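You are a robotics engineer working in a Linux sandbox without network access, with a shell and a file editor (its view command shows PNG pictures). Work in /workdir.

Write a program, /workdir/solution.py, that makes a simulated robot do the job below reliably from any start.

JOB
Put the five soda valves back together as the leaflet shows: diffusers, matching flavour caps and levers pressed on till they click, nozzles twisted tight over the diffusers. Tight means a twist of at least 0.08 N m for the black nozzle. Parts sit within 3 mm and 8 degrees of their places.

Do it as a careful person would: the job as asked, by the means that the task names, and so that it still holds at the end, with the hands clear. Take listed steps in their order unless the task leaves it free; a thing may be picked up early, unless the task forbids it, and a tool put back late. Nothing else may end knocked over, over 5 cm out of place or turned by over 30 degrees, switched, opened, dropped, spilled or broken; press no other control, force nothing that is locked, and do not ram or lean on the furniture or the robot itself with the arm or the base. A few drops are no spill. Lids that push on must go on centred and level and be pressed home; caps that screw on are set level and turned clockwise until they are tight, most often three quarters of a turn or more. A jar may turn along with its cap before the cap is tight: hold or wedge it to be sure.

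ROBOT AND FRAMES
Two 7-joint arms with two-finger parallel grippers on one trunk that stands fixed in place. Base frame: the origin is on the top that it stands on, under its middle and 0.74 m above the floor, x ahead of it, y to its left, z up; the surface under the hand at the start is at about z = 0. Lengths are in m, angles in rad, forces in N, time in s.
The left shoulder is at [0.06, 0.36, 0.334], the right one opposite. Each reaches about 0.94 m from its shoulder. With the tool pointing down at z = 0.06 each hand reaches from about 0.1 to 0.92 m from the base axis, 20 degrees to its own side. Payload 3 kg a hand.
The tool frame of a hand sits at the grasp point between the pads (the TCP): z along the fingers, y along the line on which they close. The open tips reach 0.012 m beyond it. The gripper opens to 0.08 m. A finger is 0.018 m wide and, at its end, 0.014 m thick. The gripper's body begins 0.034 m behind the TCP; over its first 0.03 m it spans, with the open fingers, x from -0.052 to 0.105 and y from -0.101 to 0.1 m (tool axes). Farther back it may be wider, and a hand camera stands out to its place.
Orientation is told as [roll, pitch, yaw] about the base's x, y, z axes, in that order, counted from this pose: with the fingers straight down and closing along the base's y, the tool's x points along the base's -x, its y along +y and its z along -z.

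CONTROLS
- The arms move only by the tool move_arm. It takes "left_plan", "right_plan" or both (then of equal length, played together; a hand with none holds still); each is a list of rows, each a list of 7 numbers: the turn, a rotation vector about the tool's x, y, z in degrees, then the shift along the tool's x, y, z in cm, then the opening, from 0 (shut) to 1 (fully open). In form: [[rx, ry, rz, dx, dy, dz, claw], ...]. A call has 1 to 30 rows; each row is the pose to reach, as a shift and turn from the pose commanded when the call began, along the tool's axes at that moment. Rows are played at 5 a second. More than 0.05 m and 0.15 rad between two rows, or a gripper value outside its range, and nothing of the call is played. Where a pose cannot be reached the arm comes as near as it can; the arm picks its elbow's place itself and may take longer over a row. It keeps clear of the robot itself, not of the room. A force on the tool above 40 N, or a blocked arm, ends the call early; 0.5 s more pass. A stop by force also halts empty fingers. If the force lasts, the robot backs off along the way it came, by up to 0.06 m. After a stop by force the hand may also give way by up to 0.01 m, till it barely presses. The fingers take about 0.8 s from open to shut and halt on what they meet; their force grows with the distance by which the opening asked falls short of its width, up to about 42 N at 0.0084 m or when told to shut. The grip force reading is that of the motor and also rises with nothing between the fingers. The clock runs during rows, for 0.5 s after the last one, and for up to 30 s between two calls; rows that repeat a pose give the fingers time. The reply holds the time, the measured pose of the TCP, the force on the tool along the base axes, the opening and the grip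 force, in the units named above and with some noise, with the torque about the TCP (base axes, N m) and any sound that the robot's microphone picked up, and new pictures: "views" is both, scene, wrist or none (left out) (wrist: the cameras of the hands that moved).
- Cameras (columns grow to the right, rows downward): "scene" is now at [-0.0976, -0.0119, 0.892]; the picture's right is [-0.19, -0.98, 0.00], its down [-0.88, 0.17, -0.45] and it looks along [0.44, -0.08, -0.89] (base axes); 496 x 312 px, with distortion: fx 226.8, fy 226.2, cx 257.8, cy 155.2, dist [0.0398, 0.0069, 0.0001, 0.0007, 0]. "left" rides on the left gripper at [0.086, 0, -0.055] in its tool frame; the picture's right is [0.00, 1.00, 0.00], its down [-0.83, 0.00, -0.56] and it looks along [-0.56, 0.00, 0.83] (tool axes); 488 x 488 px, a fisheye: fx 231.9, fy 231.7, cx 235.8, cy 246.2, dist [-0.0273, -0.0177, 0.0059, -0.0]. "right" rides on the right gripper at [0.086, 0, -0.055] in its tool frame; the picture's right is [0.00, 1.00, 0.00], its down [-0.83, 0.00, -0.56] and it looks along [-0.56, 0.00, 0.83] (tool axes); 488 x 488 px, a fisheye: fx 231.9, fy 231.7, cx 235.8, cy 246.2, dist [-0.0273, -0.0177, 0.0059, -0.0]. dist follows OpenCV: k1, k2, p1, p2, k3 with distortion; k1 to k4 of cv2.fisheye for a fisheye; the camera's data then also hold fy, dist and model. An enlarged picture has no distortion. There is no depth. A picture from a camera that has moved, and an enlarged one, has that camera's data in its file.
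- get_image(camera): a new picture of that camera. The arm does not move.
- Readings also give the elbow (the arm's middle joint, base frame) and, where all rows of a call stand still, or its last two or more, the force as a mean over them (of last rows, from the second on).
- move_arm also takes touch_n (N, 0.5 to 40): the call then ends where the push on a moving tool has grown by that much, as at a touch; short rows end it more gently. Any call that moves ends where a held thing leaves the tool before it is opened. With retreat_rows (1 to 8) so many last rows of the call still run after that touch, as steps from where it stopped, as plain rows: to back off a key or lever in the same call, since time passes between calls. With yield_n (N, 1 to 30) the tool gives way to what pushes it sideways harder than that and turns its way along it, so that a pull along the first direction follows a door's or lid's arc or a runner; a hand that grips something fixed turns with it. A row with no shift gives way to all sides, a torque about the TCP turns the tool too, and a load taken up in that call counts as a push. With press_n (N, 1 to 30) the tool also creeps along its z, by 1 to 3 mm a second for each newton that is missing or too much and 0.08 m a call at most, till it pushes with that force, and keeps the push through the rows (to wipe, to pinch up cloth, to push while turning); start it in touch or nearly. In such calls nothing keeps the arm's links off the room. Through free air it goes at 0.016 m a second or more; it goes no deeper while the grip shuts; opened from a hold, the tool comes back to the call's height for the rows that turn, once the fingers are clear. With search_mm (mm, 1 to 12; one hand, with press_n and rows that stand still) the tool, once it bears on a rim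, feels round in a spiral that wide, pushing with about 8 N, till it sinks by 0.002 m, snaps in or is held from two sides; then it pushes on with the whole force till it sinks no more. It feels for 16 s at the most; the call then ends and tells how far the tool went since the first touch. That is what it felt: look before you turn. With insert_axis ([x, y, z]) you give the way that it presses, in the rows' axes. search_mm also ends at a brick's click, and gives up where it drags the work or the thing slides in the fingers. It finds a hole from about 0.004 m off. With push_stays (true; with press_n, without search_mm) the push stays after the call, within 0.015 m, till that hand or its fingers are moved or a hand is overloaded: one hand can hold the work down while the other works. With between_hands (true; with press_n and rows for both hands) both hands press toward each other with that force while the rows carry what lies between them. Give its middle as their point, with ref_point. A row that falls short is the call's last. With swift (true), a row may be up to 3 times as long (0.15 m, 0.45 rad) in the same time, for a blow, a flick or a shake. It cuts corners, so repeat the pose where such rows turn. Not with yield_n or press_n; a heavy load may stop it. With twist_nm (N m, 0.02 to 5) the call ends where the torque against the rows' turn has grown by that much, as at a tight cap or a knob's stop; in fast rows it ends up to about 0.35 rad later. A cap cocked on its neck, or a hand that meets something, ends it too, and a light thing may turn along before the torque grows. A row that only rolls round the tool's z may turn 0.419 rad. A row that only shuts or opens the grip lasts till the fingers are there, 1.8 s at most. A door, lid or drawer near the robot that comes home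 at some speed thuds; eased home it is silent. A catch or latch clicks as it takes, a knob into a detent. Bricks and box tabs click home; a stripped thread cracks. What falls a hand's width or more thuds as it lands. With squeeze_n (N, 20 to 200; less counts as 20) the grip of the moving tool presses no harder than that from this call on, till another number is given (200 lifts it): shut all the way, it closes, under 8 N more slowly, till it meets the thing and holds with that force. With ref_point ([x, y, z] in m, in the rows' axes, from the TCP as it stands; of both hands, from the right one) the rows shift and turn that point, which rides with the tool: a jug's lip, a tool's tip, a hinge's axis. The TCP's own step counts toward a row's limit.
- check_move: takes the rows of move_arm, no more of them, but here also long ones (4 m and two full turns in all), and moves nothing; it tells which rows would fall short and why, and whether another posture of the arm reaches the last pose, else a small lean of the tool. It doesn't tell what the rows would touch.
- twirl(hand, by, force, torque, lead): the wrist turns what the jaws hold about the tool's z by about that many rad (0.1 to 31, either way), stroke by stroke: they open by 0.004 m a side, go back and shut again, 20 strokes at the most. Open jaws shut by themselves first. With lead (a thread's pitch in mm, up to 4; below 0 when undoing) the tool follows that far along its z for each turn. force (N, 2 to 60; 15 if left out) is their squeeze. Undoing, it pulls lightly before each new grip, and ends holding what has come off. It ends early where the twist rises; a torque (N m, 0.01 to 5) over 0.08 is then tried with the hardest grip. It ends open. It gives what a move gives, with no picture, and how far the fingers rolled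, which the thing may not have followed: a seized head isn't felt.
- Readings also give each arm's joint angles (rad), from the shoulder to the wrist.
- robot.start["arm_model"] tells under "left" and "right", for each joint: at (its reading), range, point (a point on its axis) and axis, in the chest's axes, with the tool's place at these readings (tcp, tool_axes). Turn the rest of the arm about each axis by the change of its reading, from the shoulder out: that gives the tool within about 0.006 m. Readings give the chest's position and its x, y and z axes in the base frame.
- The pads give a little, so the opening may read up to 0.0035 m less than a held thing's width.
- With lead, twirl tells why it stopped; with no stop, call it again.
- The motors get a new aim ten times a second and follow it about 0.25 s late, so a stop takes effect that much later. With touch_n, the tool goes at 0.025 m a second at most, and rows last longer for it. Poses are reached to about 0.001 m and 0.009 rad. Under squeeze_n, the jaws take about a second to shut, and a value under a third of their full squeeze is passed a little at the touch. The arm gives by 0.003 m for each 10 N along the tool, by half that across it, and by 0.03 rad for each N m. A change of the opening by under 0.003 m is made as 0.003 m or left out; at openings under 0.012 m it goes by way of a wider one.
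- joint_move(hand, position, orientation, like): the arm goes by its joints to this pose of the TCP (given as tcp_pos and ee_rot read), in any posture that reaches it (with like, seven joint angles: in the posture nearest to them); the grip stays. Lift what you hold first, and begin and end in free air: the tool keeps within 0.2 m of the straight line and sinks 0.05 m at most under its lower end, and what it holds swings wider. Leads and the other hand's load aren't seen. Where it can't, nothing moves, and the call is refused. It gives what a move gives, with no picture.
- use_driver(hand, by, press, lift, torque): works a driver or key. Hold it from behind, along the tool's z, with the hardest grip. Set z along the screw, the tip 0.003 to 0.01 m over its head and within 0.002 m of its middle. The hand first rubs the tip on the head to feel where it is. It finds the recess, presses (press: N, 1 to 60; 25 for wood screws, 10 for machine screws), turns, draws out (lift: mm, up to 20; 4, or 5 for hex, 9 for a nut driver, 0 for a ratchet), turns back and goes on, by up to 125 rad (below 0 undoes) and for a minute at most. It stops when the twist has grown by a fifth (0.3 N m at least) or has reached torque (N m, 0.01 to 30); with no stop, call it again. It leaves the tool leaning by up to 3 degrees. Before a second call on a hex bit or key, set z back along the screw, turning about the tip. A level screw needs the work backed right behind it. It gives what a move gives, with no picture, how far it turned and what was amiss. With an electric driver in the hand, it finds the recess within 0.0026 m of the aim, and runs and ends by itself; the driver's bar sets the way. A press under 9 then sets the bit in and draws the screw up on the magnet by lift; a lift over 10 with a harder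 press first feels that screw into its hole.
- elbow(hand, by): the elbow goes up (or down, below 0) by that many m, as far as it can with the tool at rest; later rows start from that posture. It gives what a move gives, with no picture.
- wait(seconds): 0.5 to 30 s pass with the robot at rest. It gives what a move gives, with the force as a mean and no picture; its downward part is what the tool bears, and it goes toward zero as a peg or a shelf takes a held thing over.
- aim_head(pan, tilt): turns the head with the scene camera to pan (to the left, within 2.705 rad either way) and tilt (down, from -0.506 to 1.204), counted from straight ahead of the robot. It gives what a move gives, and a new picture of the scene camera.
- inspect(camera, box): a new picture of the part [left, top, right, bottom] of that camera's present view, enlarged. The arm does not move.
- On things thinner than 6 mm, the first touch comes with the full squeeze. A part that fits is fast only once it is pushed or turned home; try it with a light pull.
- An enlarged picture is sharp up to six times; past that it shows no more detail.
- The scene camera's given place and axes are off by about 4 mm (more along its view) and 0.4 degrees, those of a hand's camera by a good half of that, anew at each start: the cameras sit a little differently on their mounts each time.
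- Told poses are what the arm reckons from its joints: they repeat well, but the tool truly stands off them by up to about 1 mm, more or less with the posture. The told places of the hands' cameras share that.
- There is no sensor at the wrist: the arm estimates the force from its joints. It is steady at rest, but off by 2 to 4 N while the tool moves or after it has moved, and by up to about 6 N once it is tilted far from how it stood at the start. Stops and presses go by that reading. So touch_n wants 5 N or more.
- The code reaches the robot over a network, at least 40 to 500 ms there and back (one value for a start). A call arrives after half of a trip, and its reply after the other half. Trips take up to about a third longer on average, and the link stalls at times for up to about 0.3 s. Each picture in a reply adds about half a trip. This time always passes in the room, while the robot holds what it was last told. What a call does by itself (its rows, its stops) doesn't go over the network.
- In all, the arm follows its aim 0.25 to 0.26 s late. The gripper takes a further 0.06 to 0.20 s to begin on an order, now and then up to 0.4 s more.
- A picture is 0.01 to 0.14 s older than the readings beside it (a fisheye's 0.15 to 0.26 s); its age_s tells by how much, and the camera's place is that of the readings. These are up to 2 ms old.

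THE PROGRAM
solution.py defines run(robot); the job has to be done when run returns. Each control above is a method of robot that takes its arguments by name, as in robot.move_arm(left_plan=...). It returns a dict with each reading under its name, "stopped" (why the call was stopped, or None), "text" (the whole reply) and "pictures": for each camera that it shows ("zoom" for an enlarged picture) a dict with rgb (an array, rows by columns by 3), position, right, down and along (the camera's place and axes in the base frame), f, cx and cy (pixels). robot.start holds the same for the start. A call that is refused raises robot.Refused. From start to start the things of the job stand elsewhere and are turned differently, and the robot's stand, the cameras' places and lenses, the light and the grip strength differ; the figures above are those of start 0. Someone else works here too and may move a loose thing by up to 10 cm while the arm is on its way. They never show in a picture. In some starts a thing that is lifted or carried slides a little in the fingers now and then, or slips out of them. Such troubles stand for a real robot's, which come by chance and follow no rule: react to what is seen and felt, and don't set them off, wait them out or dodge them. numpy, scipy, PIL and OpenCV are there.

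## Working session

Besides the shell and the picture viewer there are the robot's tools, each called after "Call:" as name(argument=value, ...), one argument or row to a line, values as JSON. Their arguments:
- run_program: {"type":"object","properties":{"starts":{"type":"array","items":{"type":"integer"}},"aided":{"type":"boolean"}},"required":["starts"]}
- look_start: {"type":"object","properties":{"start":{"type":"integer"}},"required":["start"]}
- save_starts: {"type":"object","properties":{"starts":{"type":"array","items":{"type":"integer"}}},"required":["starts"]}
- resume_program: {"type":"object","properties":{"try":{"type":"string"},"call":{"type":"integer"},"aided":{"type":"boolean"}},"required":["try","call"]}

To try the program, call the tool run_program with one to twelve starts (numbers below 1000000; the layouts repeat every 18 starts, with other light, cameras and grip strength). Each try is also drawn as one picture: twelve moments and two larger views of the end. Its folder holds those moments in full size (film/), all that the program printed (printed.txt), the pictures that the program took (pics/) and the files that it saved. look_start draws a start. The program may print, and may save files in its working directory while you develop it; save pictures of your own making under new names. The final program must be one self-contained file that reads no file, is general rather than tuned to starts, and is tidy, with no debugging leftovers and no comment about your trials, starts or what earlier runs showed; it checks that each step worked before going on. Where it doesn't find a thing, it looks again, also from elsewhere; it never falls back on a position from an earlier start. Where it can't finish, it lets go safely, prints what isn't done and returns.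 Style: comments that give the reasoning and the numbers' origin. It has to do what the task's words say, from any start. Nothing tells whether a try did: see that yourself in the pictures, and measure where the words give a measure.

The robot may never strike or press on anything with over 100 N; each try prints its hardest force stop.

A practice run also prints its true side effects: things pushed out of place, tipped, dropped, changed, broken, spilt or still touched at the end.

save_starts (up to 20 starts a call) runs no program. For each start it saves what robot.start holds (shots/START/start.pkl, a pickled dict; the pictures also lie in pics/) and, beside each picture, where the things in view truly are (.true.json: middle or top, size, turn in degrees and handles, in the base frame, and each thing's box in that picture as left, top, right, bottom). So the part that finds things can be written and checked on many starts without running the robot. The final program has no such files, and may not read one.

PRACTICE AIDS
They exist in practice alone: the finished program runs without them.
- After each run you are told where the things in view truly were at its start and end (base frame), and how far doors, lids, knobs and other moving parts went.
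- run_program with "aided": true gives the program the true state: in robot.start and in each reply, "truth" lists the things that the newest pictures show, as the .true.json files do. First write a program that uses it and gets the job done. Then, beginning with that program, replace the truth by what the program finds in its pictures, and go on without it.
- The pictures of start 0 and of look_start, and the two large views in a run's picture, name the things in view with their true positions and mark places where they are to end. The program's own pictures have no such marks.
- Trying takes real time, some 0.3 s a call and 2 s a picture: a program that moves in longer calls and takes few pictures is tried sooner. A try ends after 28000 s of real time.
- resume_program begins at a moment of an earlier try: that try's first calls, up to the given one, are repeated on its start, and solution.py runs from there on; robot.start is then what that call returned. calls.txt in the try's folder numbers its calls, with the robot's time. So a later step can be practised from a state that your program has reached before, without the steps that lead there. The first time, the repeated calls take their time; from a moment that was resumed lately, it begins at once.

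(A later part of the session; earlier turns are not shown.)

```bash
cd /workdir; cat src/c_arm.py src/d_plan.py
```

```text
# ----------------------------------------------------------------------------------- the arms

FULL_GAP = 0.08
ROW_SHIFT, ROW_TURN = 0.04, 0.135       # a little under what one row may hold
# From the arm model. The elbow stands beside the axes of upper arm and forearm, and the wrist
# behind the TCP and beside the tool's axis.
UPPER_ARM, FOREARM, ELBOW_ASIDE, WRIST_BACK, WRIST_ASIDE = 0.316, 0.384, 0.0825, 0.207, 0.088
BALL_RADIUS = 0.065     # a row of such balls covers the housings of wrist and forearm
# The robot keeps a wrist this far from the other arm's shoulder. Between the two figures, the
# elbow has to give way, which it does along rows but not in a move by the joints.
NEAREST_TO_SHOULDER, CLEAR_OF_SHOULDER = 0.172, 0.22


def tool_axes(yaw, pitch=0.0):
    """Fingers down. A pitch above 0 tilts them toward the camera's side and lifts the camera."""
    return about_z(yaw) @ np.diag([-1.0, 1.0, -1.0]) @ about_y(pitch)


def raised(frame, height):
    return level(z=height) @ frame


def backed(tool, length):
    return tool @ level(z=-length)


def turn_of(axes):
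    return Rotation.from_matrix(axes).as_rotvec()


def rows_needed(start, end):
    step = start.inverse() @ end
    return max(np.linalg.norm(step.origin) / ROW_SHIFT, np.linalg.norm(turn_of(step.axes)) / ROW_TURN)


def shares(count):
    return np.linspace(0, 1, int(count) + 2)[1:]


class Arm:
    def __init__(self, robot, name):
        self.robot, self.name = robot, name
        self.side = 1 if name == 'left' else -1
        model = robot.start['arm_model'][name]
        self.shoulder = np.add(robot.start['chest position'], model['point'][0])
        self.other_shoulder = self.shoulder * [1, -1, 1]
        self.senses = np.resize([-self.side, 1], 7)     # the two arms count their turns mirrored
        # Some of each range is kept in hand, and elbow and wrist are never stretched straight.
        low, high = np.transpose(model['range'])
        spare = np.array([0.3, 0.1, 0.1, 0.015, 0.2, 0.1, 0.12])
        self.ranges = np.maximum(low + spare, [-np.inf, -np.inf, -np.inf, 0.9, -np.inf, 0.2, -np.inf]), high - spare
        # From here its camera sees its half of the table, and the other arm passes underneath.
        self.rest = Frame(self.shoulder + [0.25, 0, 0.286], tool_axes(0, np.radians(22)))
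        self.reading = robot.start
        self.opening = FULL_GAP
        self.trim = np.zeros(6)
        self.clicks = 0
        self.first_tool = self.tool
        self.load = None        # the part in the fingers, in the tool's frame
        self.source = None      # and where it was taken from
        self.barred = []        # poses that it has failed to get to

    @property
    def tool(self):
        turn = Rotation.from_euler('xyz', self.reading[f'{self.name}_ee_rot']).as_matrix()
        return Frame(np.array(self.reading[f'{self.name}_tcp_pos']), turn @ tool_axes(0))

    @property
    def angles(self):
        return np.array(self.reading[f'{self.name}_joint angles'])

    @property
    def gap(self):
        return self.reading[f'{self.name}_finger_gap']

    @property
    def held(self):
        return self.load.within(self.tool)

    @property
    def resting(self):
        return np.linalg.norm(self.tool.origin - self.rest.origin) < 0.01

    # Where it can go

    def links(self, angles):
        """The frames of elbow, wrist and tool for these joint angles."""
        bearing, lean, swivel, bend, twist, nod, roll = angles * self.senses
        elbow = (level(*self.shoulder, bearing) @ tilted(lean)
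                 @ level(0, 0, UPPER_ARM, swivel) @ level(ELBOW_ASIDE) @ tilted(bend))
        wrist = elbow @ level(-ELBOW_ASIDE, 0, FOREARM, twist) @ tilted(nod)
        return elbow, wrist, wrist @ level(-WRIST_ASIDE, 0, WRIST_BACK, roll)

    def balls(self, angles):
        elbow, wrist, tool = self.links(angles)
        return np.vstack([tool.outward(np.outer([-0.16, -0.21, -0.26], UP)),
                          np.linspace(wrist.origin, elbow.origin, 8)])

    def off_other_shoulder(self, angles):
        return np.hypot(*(self.balls(angles) - self.other_shoulder)[:, :2].T).min()

    def gate(self, angles):
        """For a posture hard by the other shoulder, a pose farther out and higher up; else None."""
        tool, lack = self.links(angles)[2], CLEAR_OF_SHOULDER - self.off_other_shoulder(angles)
        out = np.r_[unit((tool.origin - self.other_shoulder)[:2]), 1]
        return level(*(lack + 0.025) * out) @ tool if lack > 0 else None

    def posture(self, tool):
        """The joint angles that reach a pose with the elbow straight up, or None."""
        upper, fore = np.hypot([UPPER_ARM, FOREARM], ELBOW_ASIDE)
        upper_kink, fore_kink = np.arctan2(ELBOW_ASIDE, [UPPER_ARM, FOREARM])
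        flange, z = backed(tool, WRIST_BACK).origin - self.shoulder, tool.axes[:, 2]
        wrist, forearm = flange, flange * [1, 1, 0]
        for _ in range(12):
            # The wrist stands on the side from which the forearm comes, and that depends on it.
            before, wrist = wrist, flange - WRIST_ASIDE * unit(forearm - (forearm @ z) * z)
            length = np.linalg.norm(wrist)
            if not 0.1 < length < upper + fore:
                return None
            at_shoulder = np.arccos((upper ** 2 + length ** 2 - fore ** 2) / (2 * upper * length))
            lean = np.arccos(wrist[2] / length) - at_shoulder - upper_kink
            bend = np.arccos((length ** 2 - upper ** 2 - fore ** 2) / (2 * upper * fore)) + upper_kink + fore_kink
            axes = about_z(heading(wrist)) @ about_y(lean + bend)
            forearm = axes[:, 2]
            if np.linalg.norm(wrist - before) < 0.0003:
                hand = axes.T @ tool.axes
                angles = self.senses * [heading(wrist), lean, 0, bend, heading(hand[:, 2]),
                                        np.arccos(hand[2, 2]), np.arctan2(hand[2, 1], -hand[2, 0])]
                low, high = self.ranges
                angles = low + (angles - low) % (2 * np.pi)
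                return angles if (angles < high).all() else None
        return None

    def was_barred_from(self, tool):
        return any(rows_needed(tool, other) < 0.5 for other in self.barred)

    def posture_above(self, tool, height):
        """Over a pose; at the ends of the arm's reach, a little farther out or in."""
        out = unit((tool.origin - self.shoulder)[:2])
        postures = (self.posture(level(*shift * out, max(height - tool.origin[2], 0)) @ tool)
                    for shift in (0, 0.02, -0.02, 0.05, -0.05, -0.1))
        return next((angles for angles in postures if angles is not None), None)

    def ways(self, goal):
        """Lists of postures that lead up, across and down to a pose, the lowest way first. The
        hand turns on the way across or, where there is no room for that, before or after it."""
        end = self.posture(goal)
        for height in (0.0, 0.13, 0.17, 0.24, 0.33, 0.42):
            up, down = self.posture_above(self.tool, height), self.posture_above(goal, height)
            if all(angles is not None for angles in (up, down, end)):
                for turn in (up, np.r_[up[:6], down[6]], np.r_[down[:6], up[6]]):
                    yield [self.angles, up, turn, down, end]

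    def rows(self, way):
        steps = [self.tool.inverse() @ pose for pose in way]
        return {f'{self.name}_plan': [
            np.r_[np.degrees(turn_of(step.axes)), 100 * step.origin, self.opening / FULL_GAP].tolist()
            for step in steps]}

    def accepts(self, way):
        """The robot's own verdict, which also knows its body and the other arm."""
        return 'fall short' not in self.robot.check_move(**self.rows(way))['text']

    # Moving

    def call(self, control, **arguments):
        try:
            self.reading = control(**arguments)
        except self.robot.Refused as refusal:
            raise Barred(f'the {self.name} arm refused: {refusal}') from refusal
        self.clicks += any(sound in str(self.reading.get('heard')) for sound in ('snap', 'click'))
        if self.load and self.gap < 0.002:
            lost, self.load = self.load, None
            raise Setback(f'the {lost.name} slipped out of the fingers')
        return self.reading

    def swing(self, postures, goal):
        """Go by the joints. Along rows the elbow would wander outward as the hand turns."""
        stops = []
        for start, end in itertools.pairwise(postures):
            change = np.abs(end - start)
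            if change.max() > 0.04:
                # In legs of 0.8 rad the tool stays as near the straight line as the control demands.
                stops += [start + share * (end - start) for share in shares(change[:4].max() / 0.8)]
        stops = [postures[0], *stops[:-1], postures[-1]]
        for start, end in itertools.pairwise(stops):
            tool = goal if end is stops[-1] else self.links(end)[2]
            orientation = Rotation.from_matrix(tool.axes @ tool_axes(0)).as_euler('xyz')
            self.call(self.robot.joint_move, hand=self.name, position=tool.origin.tolist(),
                      orientation=orientation.tolist(), like=end.tolist())
            if self.reading['stopped']:
                raise Setback(self.reading['stopped'])
        # The arm follows 0.25 s late, and a picture is as much older than its readings.
        self.call(self.robot.wait, seconds=0.5)

    def play(self, way, **options):
        return self.call(self.robot.move_arm, **self.rows(way), **options)

    def follow(self, way, slack=0.005, **options):
        """A row at rest ends a way, so that the reading tells where the next one begins."""
        reply = self.play(way + way[-1:], **options)
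        if reply['stopped'] or np.linalg.norm(self.tool.origin - way[-1].origin) > slack:
            raise Setback(reply['stopped'] or f'the {self.name} arm fell short')

    def move(self, goal, **options):
        """Go straight to a pose."""
        start = self.tool
        step = start.inverse() @ goal
        self.follow([start @ Frame(s * step.origin, Rotation.from_rotvec(s * turn_of(step.axes)).as_matrix())
                     for s in shares(rows_needed(start, goal))], **options)

    def settle(self, goal, **options):
        """One move ends up to about 1 mm off; moving by what is left gets nearer."""
        for _ in range(3):
            self.move(goal, **options)
            if np.hypot(*(self.tool.origin - goal.origin)[:2]) < 0.0005:
                break

    def set_fingers(self, opening):
        self.opening = opening
        self.play([self.tool])

    def press(self, force, rows=4, **options):
        """Push straight down, however the hand is tilted."""
        down = (-self.tool.axes[2]).tolist()
        return self.play(rows * [self.tool], press_n=force, insert_axis=down, **options)

    # Looking

    def picture(self, data):
        # The pads give, so the fingers stand a little wider than the reading says.
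        hand = [solid.within(self.tool) for solid in hand_solids(self.gap + 0.001)]
        return Picture(data, self.trim, hand[:HAND_IN_VIEW])

    def look(self):
        return self.picture(self.robot.get_image(camera=self.name)['pictures'][self.name])

    def enlarge(self, points):
        """The camera rides on the hand, so its very first view serves to aim an enlarged one."""
        wide = Picture(self.robot.start['pictures'][self.name])
        points = self.first_tool.outward(self.tool.inward(points))
        return self.picture(enlarged(self.robot, self.name, wide, points))

    def close_up(self, part, around):
        return self.enlarge(np.vstack([solid.box_corners(around) for solid in part.solids()]))

# ----------------------------------------------------------------------------------- planning

LIFT = 0.03             # frees a part from its pin or socket; the rack's, at 0.02, are the deepest
TIP_CLEARANCE = 0.003
SPARE = 0.01            # by which the open fingers stand wider than a part


@dataclass(frozen=True, order=True)
class Hold:
    """A way to hold a part. Leaning and high holds get at parts that stand hard by other things."""
    cost: float
    pitch: float        # degrees
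    rise: float = 0.0   # how much higher than usual the fingers grip
    short: float = 0.0  # how far short of the part's axis
    aside: float = 0.0  # and how far beside it, so that one finger draws the part in


HOLDS = sorted(Hold(abs(pitch - 1) / 16 + rise / 0.003, pitch, rise)
               for pitch in range(-16, 49, 8) for rise in (0, 0.003, 0.007))
# These are less sure, which does for moving a part to a better place.
SLIGHT_HOLDS = [Hold(6, -24), Hold(6, -32), Hold(6, 56, short=0.004), Hold(8, 56, short=0.008),
                *(Hold(8, pitch, 0.0095) for pitch in range(-16, 41, 8)),
                *(Hold(9, pitch, 0.007, short, aside) for pitch in (-18, -10, 0, 16, 32, 48)
                  for short in (-0.003, 0.003) for aside in (0, -0.018, 0.018))]


class Scene:
    """What stands where."""

    def __init__(self, table, block, rack, leaflet):
        self.table, self.block, self.rack, self.leaflet = table, block, rack, leaflet
        self.flavours = list(FLAVOURS)      # of the valves, put in order once the rings are read
        self.loose = []
        self.doubted = []       # loose parts that a close look did not bear out
        self.fitted = {}        # by kind and valve
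        self.squeeze = 0.0      # by which the margins are cut when nothing else is left

    def seat(self, kind, valve):
        return self.block @ seat_of(kind, valve)

    def open_valves(self, kind):
        return [valve for valve in range(5) if (kind, valve) not in self.fitted]

    def seats_for(self, part):
        return {valve: self.seat(part.kind, valve) for valve in self.open_valves(part.kind)
                if part.kind is not CAP or self.flavours[valve] == part.colour}

    def wanted(self, kind):
        """The surest of the loose parts, and no more of them than there are seats for."""
        parts = []
        for part in self.loose:
            if (part.kind is kind and sum(p.name == part.name for p in parts) < len(self.seats_for(part))
                    and all(np.linalg.norm(p.middle - part.middle) > 0.008 for p in self.doubted)):
                parts.append(part)
        return parts

    def things(self, without=None):
        placed = ((self.block, block_solids()), (self.rack, rack_solids()),
                  (self.leaflet, leaflet_solids()), (level(), robot_solids()))
        things = [solid.within(frame) for frame, solids in placed for solid in solids]
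        for parts, margin in ((self.fitted.values(), 0.002), (self.loose, 0.004)):
            things += [solid for part in parts if part is not without for solid in part.solids(margin)]
        return [replace(solid, margin=solid.margin - self.squeeze) for solid in things]

    def obstacles(self, without=None):
        """The things, the table, and walls: what stands beyond the table's rim is not known."""
        (_, right), (back, left) = self.table
        wide, low = (-2, 2), (-2, 0.35)
        # High up there is at least the room that the resting arms take.
        return self.things(without) + [
            box(wide, wide, (-1, 0), 0.001), box((back, 2), wide, wide, 0.01),
            box(wide, (left, 2), low, 0.01), box(wide, (max(left, 0.5), 2), wide, 0.01),
            box(wide, (-2, right), low, 0.01), box(wide, (-2, min(right, -0.5)), wide, 0.01)]

    def after(self, kind):
        """The scene as it will be when all parts up to this kind are on the block."""
        later, done = copy.copy(self), ORDER[:ORDER.index(kind) + 1]
        later.fitted = {seat: Part(seat[0], '', self.seat(*seat)) for seat in itertools.product(done, range(5))}
        later.loose = [part for part in self.loose if part.kind is LEVER]
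        return later


@cache
def hand_skin(gap):
    """Points all over the hand, closer together on its smaller solids."""
    return np.vstack([solid.skin(np.clip(0.5 * solid.half.min(), 0.005, 0.012))
                      for solid in hand_solids(gap)])


def crowding(arm, angles, gap, obstacles, load=None):
    """How near a posture comes to the obstacles: 0 in the open, infinite if it cannot be taken."""
    if angles is None:
        return np.inf
    apart = arm.off_other_shoulder(angles)
    if apart < NEAREST_TO_SHOULDER:
        return np.inf
    carried = [solid.corners() for solid in load.solids()] if load else []
    skin = arm.links(angles)[2].outward(np.vstack([hand_skin(round(gap, 3)), *carried]))
    balls = arm.balls(angles)
    points, radii = np.vstack([skin, balls]), np.repeat([0, BALL_RADIUS], [len(skin), len(balls)])
    low, high = (points - radii[:, None]).min(0) - 0.03, (points + radii[:, None]).max(0) + 0.03
    bottoms = points[:, 2] - radii - 0.03
    total = 300 * max(CLEAR_OF_SHOULDER - apart, 0)
    for solid in obstacles:
        if (solid.bounds[0] < high).all() and (solid.bounds[1] > low).all():
            near = bottoms < solid.bounds[1][2]
            room = (solid.distance(points[near]) - radii[near]).min() - solid.margin
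            if room < 0:
                return np.inf
            total += np.exp(-room / 0.005)
    return total


def is_clear(arm, postures, obstacles):
    """Whether a way is free, tried in steps that move the hand by 0.02 at the most."""
    gap = max(arm.gap, arm.opening)
    steps = (start + share * (end - start) for start, end in itertools.pairwise(postures)
             for share in shares((np.abs(end - start) * [35, 35, 5, 25, 12, 12, 6]).max()))
    return all(arm.off_other_shoulder(angles) > CLEAR_OF_SHOULDER - 0.005
               and crowding(arm, angles, gap, obstacles, arm.load) < np.inf for angles in steps)


def hover(tool):
    """Where the hand comes from and leaves to. From there its camera has the part in full view."""
    return backed(raised(tool, LIFT), 0.035)


def turned(tool, centre, count):
    """A pose swung round an upright axis in equal steps."""
    return [level(*centre, yaw) @ level(*-centre) @ tool
            for yaw in np.linspace(0, 2 * np.pi, count, endpoint=False)]


def ranked(arm, tools, width, obstacles, opening=None):
    """The poses in which the arm can grip or let go of a thing this wide, the best first, and
    the cost of the best. If it may, the camera stays on the robot's side, where the rings are."""
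    opening = opening or width + SPARE

    def cost(tool):
        total = np.inf if arm.was_barred_from(tool) else 0.1 * tool.axes[0, 0]
        for pose, gap in ((tool, opening), (tool, width), (raised(tool, LIFT), opening), (hover(tool), opening)):
            if total < np.inf:
                total += crowding(arm, arm.posture(pose), gap, obstacles) / 2
        return total

    costs = np.array([cost(tool) for tool in tools])
    return [tools[k] for k in costs.argsort() if costs[k] < np.inf], costs.min()


def grips(part, hold):
    """Lists of poses to grip a part in. Those of one list all hold it in the same way."""
    yaw = heading(part.frame.axes[:, 0]) if part.kind is LEVER else 0.0
    point = part.frame.outward(UP * (part.kind.grip + hold.rise))
    tool = Frame(point + about_z(yaw) @ [hold.short, hold.aside, 0], tool_axes(yaw, np.radians(hold.pitch)))
    # A leaning hand dips with a corner.
    lowest = tool.outward(hand_skin(0))[:, 2].min()
    tool = raised(tool, max(part.bottom + TIP_CLEARANCE - lowest, 0))
    return [[tool] for tool in turned(tool, point, 4)] if part.kind is LEVER else [turned(tool, point, 36)]


def centred(part, tool):
    """A part in the tool's frame, once the pads have drawn it to their middle."""
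    return part.within(level(y=-tool.inward(part.middle)[1]) @ tool.inverse())


def opening_for(part, tool):
    return min(centred(part, tool).width + 2 * abs(tool.inward(part.middle)[1]) + SPARE, FULL_GAP)


def can_grip(scene, arms, part):
    obstacles = scene.obstacles(without=part)
    return any(ranked(arm, tools, part.width, obstacles)[0]
               for hold in HOLDS for tools in grips(part, hold) for arm in arms)


def placings(load, target):
    """The poses that put a held part there. A lever stays the way round that it was in the rack."""
    return turned(target @ load.frame.inverse(), target.origin, 1 if load.kind is LEVER else 24)


@dataclass
class Transfer:
    cost: float
    arm: Arm
    part: Part
    grips: list
    target: Frame
    valve: int | None = None


def transfers(scene, arms, part, hold, targets):
    """All ways to bring a part in one hold to one of the targets, which are listed by valve."""
    obstacles = scene.obstacles(without=part)
    for arm, tools in itertools.product(arms, grips(part, hold)):
        load = centred(part, tools[0])
        tools, grip_cost = ranked(arm, tools, load.width, obstacles, opening_for(part, tools[0]))
        if part.kind is LEVER:
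            grip_cost += 100 * load.width   # its flat faces give a surer hold than its edges
        for valve, target in targets.items() if tools else ():
            places, cost = ranked(arm, placings(load, target), load.width, obstacles)
            if places:
                yield Transfer(hold.cost + grip_cost + cost, arm, part, tools, target, valve)


def best_transfer(scene, arms, part, holds, targets):
    best = None
    for hold in holds:
        if best and best.cost < hold.cost + 1.5:     # table and seat alone make up about 1.5
            break
        best = min(filter(None, [best, *transfers(scene, arms, part, hold, targets)]),
                   key=lambda transfer: transfer.cost, default=None)
    return best


def free_spots(scene, arms, part):
    """Places on the table with room all round, the roomiest first; one in the reach of both
    hands comes before one that only one hand reaches."""
    (_, right), (back, left) = scene.table
    points = np.array(list(itertools.product(np.arange(0.1, back, 0.03), np.arange(right, left, 0.03), [0.05])))
    room = np.min([solid.distance(points - 0.04 * UP) for solid in scene.obstacles(without=part)
                   if solid.bounds[1][2] > 0], axis=0)
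    hands = np.array([sum(arm.posture(Frame(point + 0.07 * UP, tool_axes(0))) is not None for arm in arms)
                      for point in points])
    order = np.argsort(-np.minimum(room, 0.15) - 0.05 * hands)
    return [level(*points[k, :2]) for k in order if hands[k] and room[k] > 0.05]


def relocation(scene, arms, part):
    """A transfer to a free spot from which the part can go on to its seat."""
    spots = (spot for spot in free_spots(scene, arms, part)[:30]
             if any(transfers(scene, arms, replace(part, frame=spot), HOLDS[0], scene.seats_for(part))))
    steps = (best_transfer(scene, arms, part, HOLDS + SLIGHT_HOLDS, {None: spot}) for spot in itertools.islice(spots, 2))
    return next(filter(None, steps), None)


def straight_to_a_seat(scene, arms, parts):
    """A transfer of the part that is easiest to get at."""
    for hold in HOLDS:
        found = [t for part in parts for t in transfers(scene, arms, part, hold, scene.seats_for(part))]
        if found:
            # The valve that the fewest parts can get to is served before they are used up.
            first = min(found, key=lambda t: (len({o.part for o in found if o.valve == t.valve}), t.cost))
            return best_transfer(scene, arms, first.part, HOLDS, {first.valve: first.target})
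    return None


def plan(scene, arms, kind):
    """The next transfer on the way to getting all parts of a kind on, or None."""
    def options():
        # Parts that would be out of reach when their turn comes are moved while there is room.
        for later in (DIFFUSER, NOZZLE, CAP):
            yield from (relocation(scene, arms, part) for part in scene.wanted(later)
                        if not can_grip(scene.after(later), arms, part))
        parts = scene.wanted(kind)
        yield straight_to_a_seat(scene, arms, parts)
        # What is left has to change hands, or is hemmed in by a neighbour.
        movable = [part for other in (DIFFUSER, NOZZLE, CAP) for part in scene.wanted(other)]
        apart = {other: min((np.linalg.norm(other.middle - part.middle) for part in parts), default=1)
                 for other in movable}
        yield from (relocation(scene, arms, other) for other in sorted(apart, key=apart.get) if apart[other] < 0.12)

    return next(filter(None, options()), None)
```

```bash
cd /workdir; cat src/e_job.py; cat src/z_debug.py
```

```text
# ------------------------------------------------------------------------------------ the job

MOST_SETBACKS = 8
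LIGHT_PUSH = 6          # just clear of the 2 to 4 N by which the force reading is off
BUMP = 12               # a push that ends a move near things; the reading may be off by up to 6 N
FIRM_PUSH = 28          # push fits take up to 24 N, and the reading may be 4 N high
TIGHT = 0.22            # N m; well over the 0.08 asked for, as the twist is only estimated
SURE = 0.5              # the share of a part's edges that has to show for it to be there
LIKELY = 0.36           # or, if it was heard or felt there; an empty seat yields up to a third


@dataclass
class Fitting:
    """A part that has been brought to its seat, but is not yet seen to be home."""
    arm: Arm
    seat: tuple         # kind and valve
    fast: bool = False  # it has clicked, or the twist has risen


class Job:
    def __init__(self, robot):
        self.robot = robot
        self.arms = [Arm(robot, 'left'), Arm(robot, 'right')]
        self.scene = None
        self.blocks = {}        # the block's frame as each arm reckons it
        self.fitting = None
        self.setbacks = 0

    def run(self):
        self.get_to_know_the_place()
        for kind in ORDER:
            while self.scene.open_valves(kind) or self.fitting:
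                self.persist(self.next_step, kind)
        self.persist(self.rest, *self.arms)

    def persist(self, step, *arguments):
        """After a setback the hands are taken out of the way, and the step begins with a new look."""
        for again in itertools.count():
            try:
                if again:
                    self.withdraw()
                    self.survey()
                return step(*arguments)
            except Setback as setback:
                self.setbacks += 1
                if self.setbacks > MOST_SETBACKS:
                    raise
                print(f'Looking again: {setback}')

    # Getting about

    def travel(self, arm, goal):
        if way_out := arm.gate(arm.angles):
            arm.move(way_out, touch_n=BUMP)
        if abs(arm.angles[2]) > 0.6:
            arm.call(self.robot.elbow, hand=arm.name, by=0.3)
        way_in = arm.gate(arm.posture(goal)) if arm.posture(goal) is not None else None
        # On the move the hand keeps 0.008 farther off things than it does at work, if it can.
        obstacles = self.scene.obstacles() + [cylinder(*arm.other_shoulder[:2], 0.14, (0.24, 0.44))]
        wider = [replace(solid, margin=solid.margin + 0.008) for solid in obstacles]
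        ways = list(arm.ways(way_in or goal))
        way = next((way for solids in (wider, obstacles) for way in ways if is_clear(arm, way, solids)), None)
        if not way:
            raise Barred(f'the {arm.name} arm finds no clear way')
        arm.swing(way, way_in or goal)
        if way_in:
            arm.move(goal, touch_n=BUMP)

    def approach(self, arm, tools):
        """Hover over the first of the poses that the arm can really get to; gives that pose."""
        for tool in tools[:10]:
            with suppress(Barred):
                self.travel(arm, hover(tool))
                if arm.accepts([raised(tool, LIFT), tool]):
                    return tool
            arm.barred.append(tool)
        raise Barred(f'the {arm.name} arm does not get there')

    def rest(self, *arms):
        for arm in arms:
            if not arm.resting:
                self.travel(arm, arm.rest)

    def make_room_for(self, arm):
        self.rest(*(other for other in self.arms if other is not arm))

    def withdraw(self):
        for arm in self.arms:
            if not arm.resting:
                with suppress(Setback):
                    self.back_off(arm)
                if arm.load:
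                    self.put_away(arm)
                self.rest(arm)

    # Looking

    def overview(self):
        """Enlarged pictures from the resting hands: each of its own side and of the middle."""
        pictures = []
        for arm in self.arms:
            if arm.opening < FULL_GAP:
                arm.set_fingers(FULL_GAP)
            for ys in ((0.05, 0.75), (-0.3, 0.3)):
                corners = list(itertools.product((0.02, 0.75), arm.side * np.array(ys), [0]))
                pictures.append(arm.enlarge(corners))
        return pictures

    def tour(self):
        """More pictures, from lower down and from places that change with each setback."""
        pictures, shift = [], about_z(2.0 * self.setbacks) @ [0.05, 0, 0]
        for arm in self.arms:
            for x, y in ((0.33, 0.45), (0.55, 0.4), (0.33, 0.1)):
                spot = shift + [x, arm.side * y, 0]
                with suppress(Barred):
                    self.travel(arm, Frame(spot + 0.38 * UP, arm.rest.axes))
                    pictures.append(arm.enlarge(spot + box(*2 * [(-0.28, 0.28)], (0, 0)).box_corners()))
            self.rest(arm)
        return pictures

    def head_view(self):
        wide = Picture(self.robot.aim_head(pan=0, tilt=1.05)['pictures']['scene'])
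        return [Picture(enlarged(self.robot, 'scene', wide, list(itertools.product((0.05, 0.8), ys, [0]))))
                for ys in ((-0.1, 0.75), (-0.75, 0.1))]

    def get_to_know_the_place(self):
        for arm in self.arms:
            # Nothing is mapped yet, so the hands first rise well over the leaflet's 0.28.
            arm.move(raised(arm.tool, 0.42 - arm.tool.origin[2]))
            arm.swing([arm.angles, arm.posture(arm.rest)], arm.rest)
        pictures = self.overview()
        low, high = table_bounds(pictures + self.head_view(), grid((0, 0.95), (-1, 1)))
        cells, frames = grid(*zip(low, high)), []
        for name, pattern in (('block', BLOCK_PATTERN), ('rack', RACK_PATTERN), ('leaflet', LEAFLET_PATTERN)):
            frame, score = locate(pictures, cells, pattern)
            if score < 0.3:
                raise Setback(f'the {name} is not in view')
            frames.append(frame)
        self.scene = Scene((low, high), *frames)
        self.map_parts(pictures)
        for arm in self.arms:
            self.persist(self.calibrate, arm)
        self.scene.flavours = ring_flavours(self.overview(), cells, self.scene.block)
        self.persist(self.survey)

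    def calibrate(self, arm):
        scene, pictures = self.scene, []
        for yaw, height in ((-70, 0.07), (0, 0.13), (0, 0.05), (80, 0.07), (155, 0.1)):
            axes = tool_axes(-arm.side * np.radians(yaw))
            with suppress(Barred):
                self.approach(arm, [scene.block @ Frame(np.array([x, y, height]), axes)
                                    for y in sorted(VALVE_YS, key=abs) for x in (CAP.row, 0)])
                pictures.append(arm.look())
        if len(pictures) < 3:
            raise Setback(f'the {arm.name} arm does not get over the block')
        arm.trim, block, support = calibrate(pictures, scene.block, scene.things())
        self.blocks[arm] = block
        if support < SURE:
            raise Setback(f'the {arm.name} camera does not show the rings well enough')
        scene.block = level(*block.origin[:2], 0, heading(block.axes[:, 0]))
        self.rest(arm)

    def survey(self):
        """Map the loose parts; if one is missing or seems out of reach, look from elsewhere too."""
        scene, pictures = self.scene, self.overview()
        self.map_parts(pictures)
        if scene.squeeze or any(len(scene.wanted(kind)) < len(scene.open_valves(kind)) for kind in ORDER):
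            scene.doubted.clear()
            self.map_parts(pictures + self.tour())

    def map_parts(self, pictures):
        scene = self.scene
        low, high = scene.table
        cells = grid(*zip(low + 0.02, high - 0.02))
        scene.rack = locate(pictures, cells, RACK_PATTERN)[0]
        scene.loose = find_levers(pictures, scene.rack)
        scene.loose += find_parts(pictures, cells, scene.things())

    # Handling

    def next_step(self, kind):
        scene = self.scene
        if self.fitting:
            self.reach_for_fitting()
            self.secure()
            return
        transfer = plan(scene, self.arms, kind)
        if not transfer:
            for arm in self.arms:
                arm.barred.clear()
            scene.squeeze = min(scene.squeeze + 0.001, 0.003)
            raise Setback(f'no {kind.name} is in view and in reach')
        arm = transfer.arm
        self.make_room_for(arm)
        self.pick(arm, transfer.part, transfer.grips)
        scene.squeeze = 0.0
        if transfer.valve is None:
            self.set_down(arm, transfer.target)
        else:
            self.fit(arm, transfer.valve)
            self.secure()

    def pick(self, arm, part, tools):
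        scene = self.scene
        arm.set_fingers(opening_for(part, tools[0]))
        grip = self.approach(arm, tools)
        seen, support = fit_standing(arm.close_up(part, 0.013), part, 0.011, scene.things(without=part))
        if support < SURE:
            scene.doubted.append(part)
            raise Setback(f'the {part.name} is not where it was')
        grip = level(*seen.middle - part.middle) @ grip
        arm.move(raised(grip, LIFT))
        arm.move(grip, touch_n=BUMP)
        arm.set_fingers(0.0)
        # The pads centre the part and turn it square to them; along them it stays where it is.
        load = centred(seen, Frame(arm.tool.origin, grip.axes))
        # The pads give, so the opening reads up to 0.0035 under the width.
        if not -0.0045 < arm.gap - load.width < 0.002:
            raise Setback(f'the fingers missed the {part.name}')
        arm.load, arm.source = load, seen.frame
        scene.loose.remove(part)
        self.leave(arm)

    def leave(self, arm):
        # After a push the arm's aim lies some mm deeper than the hand, and the rows count from it.
        way = [raised(arm.tool, LIFT * share) for share in (0.2, 0.55, 1)] + [hover(arm.tool)]
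        arm.follow(way, slack=0.015)

    def back_off(self, arm):
        """Leave with the held part, unless it holds fast where it is."""
        if not arm.load:
            arm.set_fingers(min(arm.gap + 0.008, FULL_GAP))
        elif arm.play([raised(arm.tool, 0.012)], touch_n=BUMP)['stopped']:
            self.let_go(arm)
        self.leave(arm)

    def carry(self, arm, target):
        tools, _ = ranked(arm, placings(arm.load, target), arm.load.width, self.scene.obstacles())
        return self.approach(arm, tools)

    def measure_seat(self, arm, kind, valve):
        screens = self.scene.things() + (arm.held.solids() if arm.load else [])
        return fit_block(arm.look(), self.blocks[arm], screens) @ seat_of(kind, valve)

    def aim(self, arm, target):
        """See how the part lies in the fingers by now; gives the pose that puts it on the target."""
        part, _ = fit_held(arm.close_up(arm.held, 0.008), arm.held, arm.tool)
        arm.load = part.within(arm.tool.inverse())
        # A round part may face any way, so the hand turns by the least that sets its axis right.
        axes = Rotation.from_rotvec(np.cross(part.axis, target.axes[:, 2])).as_matrix() @ part.frame.axes
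        return Frame(target.origin, target.axes if part.kind is LEVER else axes) @ arm.load.frame.inverse()

    def let_go(self, arm):
        load, arm.load = arm.load, None
        arm.set_fingers(load.width + SPARE)

    def set_down(self, arm, target):
        self.carry(arm, target)
        tool = self.aim(arm, target)
        arm.move(raised(tool, LIFT), touch_n=BUMP)
        if arm.load.kind is LEVER:
            arm.press(10, search_mm=5)      # back into its socket in the rack
        arm.press(LIGHT_PUSH, rows=16)      # time enough to creep down by the whole lift
        self.scene.loose.append(replace(arm.load, frame=target))
        self.let_go(arm)
        self.leave(arm)

    def put_away(self, arm):
        """Rid the hand of a part that does not go on, so that it can be gripped anew."""
        load, obstacles = arm.load, self.scene.obstacles()
        spots = [] if load.kind is LEVER else free_spots(self.scene, [arm], load)
        self.set_down(arm, next((spot for spot in spots if ranked(arm, placings(load, spot), load.width, obstacles)[0]),
                                arm.source))

    def fit(self, arm, valve):
        scene, load, kind = self.scene, arm.load, arm.load.kind
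        self.carry(arm, scene.seat(kind, valve))
        for search in (4, 6, 9):
            seat = self.measure_seat(arm, kind, valve)
            home = self.aim(arm, seat)
            if kind is not LEVER and seat.inward(home.origin)[2] > kind.grip + 0.009:
                raise Setback(f'the {load.name} has slid to the very tips of the fingers')
            # From here on the part may be on its seat, whatever else happens.
            scene.fitted[kind, valve] = replace(load, frame=seat)
            self.fitting = Fitting(arm, (kind, valve))
            if self.put_on(arm, home, search):
                self.fitting.fast = kind is not NOZZLE
                self.let_go(arm)
                self.leave(arm)
            else:
                self.back_off(arm)
            if not arm.load:
                return
        raise Setback(f'the {load.name} does not go on')

    def put_on(self, arm, home, search):
        """Feel the held part into its seat; tells whether it clicked or, a nozzle, is on its boss."""
        kind, clicks = arm.load.kind, arm.clicks
        arm.move(raised(home, LIFT + 0.003), touch_n=BUMP)
        arm.settle(raised(home, kind.mouth - kind.seat + 0.005), touch_n=BUMP)
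        arm.press(LIGHT_PUSH, rows=10)
        if arm.held.bottom > kind.mouth - 0.002:
            arm.press(10, search_mm=search)
        if kind is NOZZLE:
            return arm.held.bottom < kind.mouth + 0.004
        if arm.held.bottom > kind.seat + 0.004:
            arm.press(LIGHT_PUSH + 2, rows=8)
        return (arm.held.bottom < kind.mouth - 0.001 or arm.clicks > clicks) and self.press_home(arm, clicks)

    def secure(self):
        """Look at the part on its seat, and twist or push it till it is fast and right down."""
        scene, fitting = self.scene, self.fitting
        for _ in range(4):
            arm, part = fitting.arm, scene.fitted[fitting.seat]
            seen, support = fit_seated(arm.close_up(part, 0.01), part, scene.things(without=part))
            if support < (LIKELY if fitting.fast else SURE):
                del scene.fitted[fitting.seat]
                self.fitting = None
                raise Setback(f'the {part.name} is not on its seat')
            if fitting.fast and seen.bottom - part.bottom < 0.003:
                break
            fitting.fast = self.tighten() if part.kind is NOZZLE else self.push_home(arm, seen, part)
            self.leave(fitting.arm)
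        else:
            print(f'The {part.name} on the {scene.flavours[fitting.seat[1]]} valve may not be fast.')
        self.fitting = None

    def reach_for_fitting(self):
        """Hover upright over the part that is being fitted; gives the pose to grip it in. The
        other hand takes over where the one that brought the part only gets there leaning."""
        scene, fitting = self.scene, self.fitting
        part = scene.fitted[fitting.seat]
        point, width = part.frame.outward(UP * (part.kind.grip + 0.004)), 2 * part.kind.radius
        tools = {arm: ranked(arm, turned(Frame(point, tool_axes(0)), point, 12), width, scene.obstacles(part))[0]
                 for arm in self.arms}
        arm = fitting.arm = max(self.arms, key=lambda arm: (bool(tools[arm]), arm is fitting.arm))
        self.make_room_for(arm)
        arm.set_fingers(width + SPARE)
        grip = self.approach(arm, tools[arm])
        seat = self.measure_seat(arm, *fitting.seat)
        scene.fitted[fitting.seat] = replace(part, frame=seat)
        return level(*seat.origin - part.frame.origin) @ grip

    def tighten(self):
        grip, arm = self.reach_for_fitting(), self.fitting.arm
        arm.settle(grip, touch_n=BUMP)
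        reply = arm.call(self.robot.twirl, hand=arm.name, by=9, force=30, torque=TIGHT, lead=4)
        arm.set_fingers(2 * NOZZLE.radius + SPARE)
        return 'torque asked for' in (reply['stopped'] or '')

    def push_home(self, arm, seen, part):
        """Push on its top with the tips of the shut fingers."""
        clicks, point = arm.clicks, seen.frame.outward(UP * (seen.kind.height + 0.014))
        arm.set_fingers(0.0)
        tools, _ = ranked(arm, turned(Frame(point, tool_axes(0)), point, 4), 0.0, self.scene.obstacles(part))
        arm.move(self.approach(arm, tools), touch_n=BUMP)
        arm.press(LIGHT_PUSH)
        return self.press_home(arm, clicks)

    def press_home(self, arm, clicks):
        for force in (16, 22, FIRM_PUSH):
            arm.press(force)
            if arm.clicks > clicks:
                break
        # The arm gives under a push, so its aim lies deeper than the hand; this takes that back.
        arm.press(LIGHT_PUSH)
        return arm.clicks > clicks


def run(robot):
    job = Job(robot)
    try:
        job.run()
    except Setback as setback:
        print(f'Not finished: {setback}')


# ================= DEBUG HOOKS (development only)
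import pickle as _pk, time as _t, traceback as _tb
np.set_printoptions(precision=4, suppress=True, linewidth=200)
_LOG = []; _S = {'n': 0, 'truth': None, 'clock': 0, 't0': _t.time()}
def _say(*a):
    with open('trace.txt', 'a') as f: print(f"[{_S['n']} {_S['clock']:.0f}s]", *a, file=f)
class _Spy:
    def __init__(s, robot): s._r = robot; s.start = robot.start; s.Refused = robot.Refused
    def __getattr__(s, name):
        def call(**kw):
            try: r = getattr(s._r, name)(**kw); _S['n'] += 1
            except s.Refused as e: _say('  REFUSED', name, kw.get('position'), str(e)[:300]); raise
            if r.get('truth'): _S['truth'] = r['truth']
            _S['clock'] = r.get('clock', _S['clock'])
            h = kw.get('hand') or next((k[:-5] for k in kw if k.endswith('_plan')), None)
            if name == 'check_move':
                if 'short' in r['text']: _say('  CHECK', r['text'][:260])
            elif h and 'clock' in r:
                extra = [l[:200] for l in r['text'].split('\n') if not l.startswith(('clock', 'left_', 'right_', 'chest', 'head pan', 'left joints', 'right joints', 'stops so'))]
                _say('   .', name[:5], h[0], {k: v for k, v in kw.items() if not k.endswith(('_plan', 'axis', 'hand', 'position', 'orientation', 'like'))} or '', *[r[h + k] for k in ('_tcp_pos', '_ee_rot', '_contact_force', '_finger_gap')], 'j3', r[h + '_joint angles'][2], 'el', r[h + '_elbow'][2], extra or '', r['stopped'] if name == 'twirl' else '')
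            return r
        return call
def _near(part):
    T = [t for t in _S['truth'] or [] if t['name'].endswith(part.kind.name)]
    if not T: return ''
    t = min(T, key=lambda t: np.linalg.norm(part.middle - t['centre']))
    return f"vs truth {np.round((part.middle - t['centre']) * 1000, 1)} tilt {t['tilt']} {t['name']}"
def _wrap(name, tell):
    old = globals()[name]
    def new(*a, **k):
        t = _t.time(); r = old(*a, **k); _LOG.append((name, _S['n'], _freeze(a), _freeze(r), _S['truth'])); _say(name, tell(a, r), '%.1fs' % (_t.time() - t)); return r
    globals()[name] = new
def _freeze(x):
    if isinstance(x, Picture):
        d = dict(x.data); key = id(x.data['rgb'])
        d['rgb'] = _S.setdefault(key, (x.data['rgb'], cv2.imencode('.png', np.asarray(x.data['rgb']))[1]))[1]
        step = x.told.inverse() @ x.camera
        return ('@Picture', d, np.r_[step.origin, turn_of(step.axes)], _freeze(x.screens))
    if isinstance(x, Frame): return ('@Frame', x.origin, x.axes)
    if isinstance(x, Solid): return ('@Solid', _freeze(x.frame), x.half, x.margin, x.rounding)
    if isinstance(x, Kind): return ('@Kind', x.name)
    if isinstance(x, Part): return ('@Part', _freeze(x.kind), x.colour, _freeze(x.frame))
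    if isinstance(x, Scene): return ('@Scene', _freeze(vars(x)))
    if isinstance(x, (Arm, Transfer)): return None
    if isinstance(x, dict): return {_freeze(k): _freeze(v) for k, v in x.items()}
    if isinstance(x, (list, tuple)): return type(x)(_freeze(v) for v in x)
    if isinstance(x, np.ndarray) and x.ndim == 3: return ('@grid', x[0, 0], x[-1, -1])
    return x
for _n in [n for n in globals() if n in ('fit_standing', 'fit_held', 'fit_seated', 'fit_loose')]:
    _wrap(_n, lambda a, r: f"{r[0].name} {r[0].middle} sup {r[1]:.2f} moved {np.round((r[0].middle - a[1].middle) * 1000, 1)} axis {r[0].axis.round(2)} {_near(r[0])}")
_wrap('fit_block', lambda a, r: np.round((r.origin - a[1].origin) * 1000, 2))
_wrap('calibrate', lambda a, r: f"{len(a[0])} views trim {r[0]} block {r[1].origin} {heading(r[1].axes[:, 0]):.4f} sup {r[2]:.2f}")
_wrap('locate', lambda a, r: f"{r[0].origin} {heading(r[0].axes[:, 0]):.3f} {r[1]:.2f}")
_wrap('table_bounds', lambda a, r: r)
_wrap('ring_flavours', lambda a, r: r)
_wrap('find_parts', lambda a, r: [f"{p.name} {p.middle[:2].round(3)}" for p in r])
_wrap('find_levers', lambda a, r: [p.middle[:2].round(3) for p in r])
_wrap('plan', lambda a, r: r and f"{r.part.name} {r.part.middle[:2]} {r.arm.name} valve {r.valve} to {r.target.origin} grips {len(r.grips)} pitch {np.degrees(np.arcsin(r.grips[0].axes[2,0])):.0f} cost {r.cost:.2f}")
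_run = run
def print(*a, _p=print, **k):
    _p(*a, **k)
    if 'file' not in k: _say('PRINT', *a)
def run(robot):
    try: _run(_Spy(robot))
    finally:
        _pk.dump(_LOG, open('log.pkl', 'wb')); print('calls', _S['n'], 'clock', _S['clock'], 'real %.0f' % (_t.time() - _S['t0']))
```

```bash
cd /workdir; ls runs | tail -30; cat tools/tr.sh tools/ctx.sh tools/dev.py tools/ed.py; for s in 28 31 34 21 4; do echo == $s; cat runs/024_start$s/printed.txt | head -20; done
```

```text
016_start3
016_start4
016_start5
017_start10
020_start10
021_start18
021_start23
021_start25
021_start30
021_start33
021_start50
022_start14
023_start19
023_start22
023_start24
023_start26
023_start27
023_start41
023_start48
023_start68
024_start21
024_start22
024_start26
024_start28
024_start31
024_start34
024_start35
024_start38
024_start4
024_start68
#!/bin/sh
# tr.sh run from to
awk -v a=$2 -v b=$3 '{n=substr($1,2)+0} n>=a && n<=b' /workdir/runs/$1/trace.txt | sed -E "s/; the commanded pose is now the measured one//; s/stopped in row [0-9]+ \((left|right) hand\): //; s/the (left|right) tool went since the first touch/went/; s/, or is held from two sides//; s/ el [0-9.]+//; s/   +/ /g; s/, / /g" | cut -c1-${W:-260}
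#!/bin/sh
# ctx.sh run nth-PRINT before after
L=$(grep -n "PRINT" /workdir/runs/$1/trace.txt | sed -n "$2p" | cut -d: -f1)
sed -n "$((L-$3)),$((L+${4:-0}))p" /workdir/runs/$1/trace.txt | sed -E "s/; the commanded pose is now the measured one//; s/stopped in row [0-9]+ \((left|right) hand\): //; s/the (left|right) tool went since the first touch/went/; s/, or is held from two sides//; s/ el [0-9.]+//; s/   +/ /g; s/, / /g" | cut -c1-${W:-200}
import sys,pickle,glob,time,os
sys.path.insert(0,'/workdir/tools')
for f in sorted(glob.glob('/workdir/src/[a-y]_*.py')): exec(compile(open(f).read(),f,'exec'))
def toolframe(r,h): return Frame(np.array(r[h+'_tcp_pos']),Rotation.from_euler('xyz',r[h+'_ee_rot']).as_matrix()@np.diag([-1.,1,-1]))
def overlay(pic,part,text='',size=360,screens=()):
    e=part.edges(pic.eye,[*screens,*pic.screens]); px=pic.project(part.frame.outward(e[:,:3]))
    if not len(px): px=pic.project(part.middle[None])
    c=(px.max(0)+px.min(0))/2; w=max(np.ptp(px,axis=0).max()*0.85,30); s=size/2/w
    im=cv2.warpAffine(np.ascontiguousarray(pic.data['rgb'][...,::-1]),np.array([[s,0,size/2-s*c[0]],[0,s,size/2-s*c[1]]]),(size,size),flags=cv2.INTER_CUBIC)
    im=(255*(im/255.)**0.7).astype(np.uint8)
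    for p in (px-c)*s+size/2: cv2.circle(im,(int(round(p[0])),int(round(p[1]))),1,(0,0,255) if part.colour not in('red','orange') else (0,255,0),-1)
    for k,t in enumerate(text.split('\n')): cv2.putText(im,t,(2,12+13*k),0,0.42,(0,255,255))
    return im
def mont(ims,cols,out='/tmp/a.png'):
    H=max(i.shape[0] for i in ims);W=max(i.shape[1] for i in ims); M=np.zeros((-(-len(ims)//cols)*H,cols*W,3),np.uint8)
    for k,i in enumerate(ims): M[k//cols*H:k//cols*H+i.shape[0],k%cols*W:k%cols*W+i.shape[1]]=i
    cv2.imwrite(out,M)
def thaw(x):
    if isinstance(x,tuple) and x and isinstance(x[0],str) and x[0].startswith('@'):
        k=x[0][1:]
        if k=='Picture':
            d=dict(x[1]); d['rgb']=cv2.imdecode(d['rgb'],1); return Picture(d,x[2],thaw(x[3]))
        if k=='Kind': return globals()[x[1].upper()]
        if k=='grid': return grid(*zip(x[1],x[2]+CELL/2))
        if k=='Scene':
            s=Scene.__new__(Scene); vars(s).update(thaw(x[1])); return s
        return globals()[k](*map(thaw,x[1:]))
    if isinstance(x,dict): return {thaw(k):thaw(v) for k,v in x.items()}
    if isinstance(x,(list,tuple)): return type(x)(thaw(v) for v in x)
    return x
def entries(run,*names):
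    for name,n,a,r,truth in pickle.load(open(sorted(glob.glob(f'/workdir/runs/{run}*/log.pkl'),key=len)[0],'rb')):
        if name in names: yield name,n,thaw(a),thaw(r),truth
np.set_printoptions(precision=4,suppress=True,linewidth=200)
def edit(p,*pairs):
    p='/workdir/src/'+p; s=open(p).read()
    for a,b in zip(pairs[::2],pairs[1::2]):
        if isinstance(a,tuple):   # from marker up to (not including) marker
            assert s.count(a[0])==1,(s.count(a[0]),a[0]); i=s.index(a[0]); j=s.index(a[1],i+1) if a[1] else len(s); s=s[:i]+b+s[j:]
        else:
            assert s.count(a)==1,(s.count(a),a); s=s.replace(a,b)
    open(p,'w').write(s)
== 28
Looking again: the left arm does not get over the block
Looking again: the left arm does not get over the block
Looking again: the left arm does not get over the block
Looking again: the left arm does not get over the block
Looking again: the left arm does not get over the block
Looking again: the left arm does not get over the block
Looking again: the left arm does not get over the block
Looking again: the left arm does not get over the block
Not finished: the left arm does not get over the block
calls 139 clock 359.2 real 634
== 31
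The green cap on the green valve may not be fast.
Looking again: the left arm does not get there
Looking again: the right arm does not get there
Looking again: no cap is in view and in reach
Looking again: the left arm does not get there
Looking again: the right arm does not get there
Looking again: no cap is in view and in reach
Looking again: the left arm does not get there
Looking again: the right arm does not get there
Not finished: no cap is in view and in reach
calls 896 clock 1674.7 real 1532
== 34
Looking again: the white diffuser is not where it was
Looking again: no diffuser is in view and in reach
Looking again: no diffuser is in view and in reach
Looking again: no diffuser is in view and in reach
Looking again: no diffuser is in view and in reach
Looking again: no diffuser is in view and in reach
Looking again: no diffuser is in view and in reach
Looking again: no diffuser is in view and in reach
Not finished: no diffuser is in view and in reach
calls 408 clock 704.2 real 891
== 21
The white diffuser on the blue valve may not be fast.
Looking again: the black nozzle slipped out of the fingers
Looking again: the black nozzle is not where it was
Looking again: the black nozzle is not where it was
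Looking again: the black nozzle is not where it was
Looking again: the black nozzle is not where it was
Looking again: the black nozzle is not where it was
Looking again: the black nozzle is not where it was
Looking again: the black nozzle is not where it was
Not finished: the black nozzle is not where it was
calls 687 clock 1174.7 real 1153
== 4
Looking again: the right arm does not get over the block
Looking again: the left arm does not get there
Looking again: the white diffuser is not where it was
Looking again: the black nozzle slipped out of the fingers
Looking again: the black nozzle slipped out of the fingers
Looking again: stopped in row 1 (right hand): the force on the tool changed by as much as was asked; the commanded pose now lies on the row's line, as far along as the tool got
Looking again: the black nozzle is not on its seat
Looking again: stopped in row 1 (right hand): the force on the tool changed by as much as was asked; the commanded pose now lies on the row's line, as far along as the tool got
Not finished: the black nozzle is not on its seat
calls 502 clock 863.4 real 976
```

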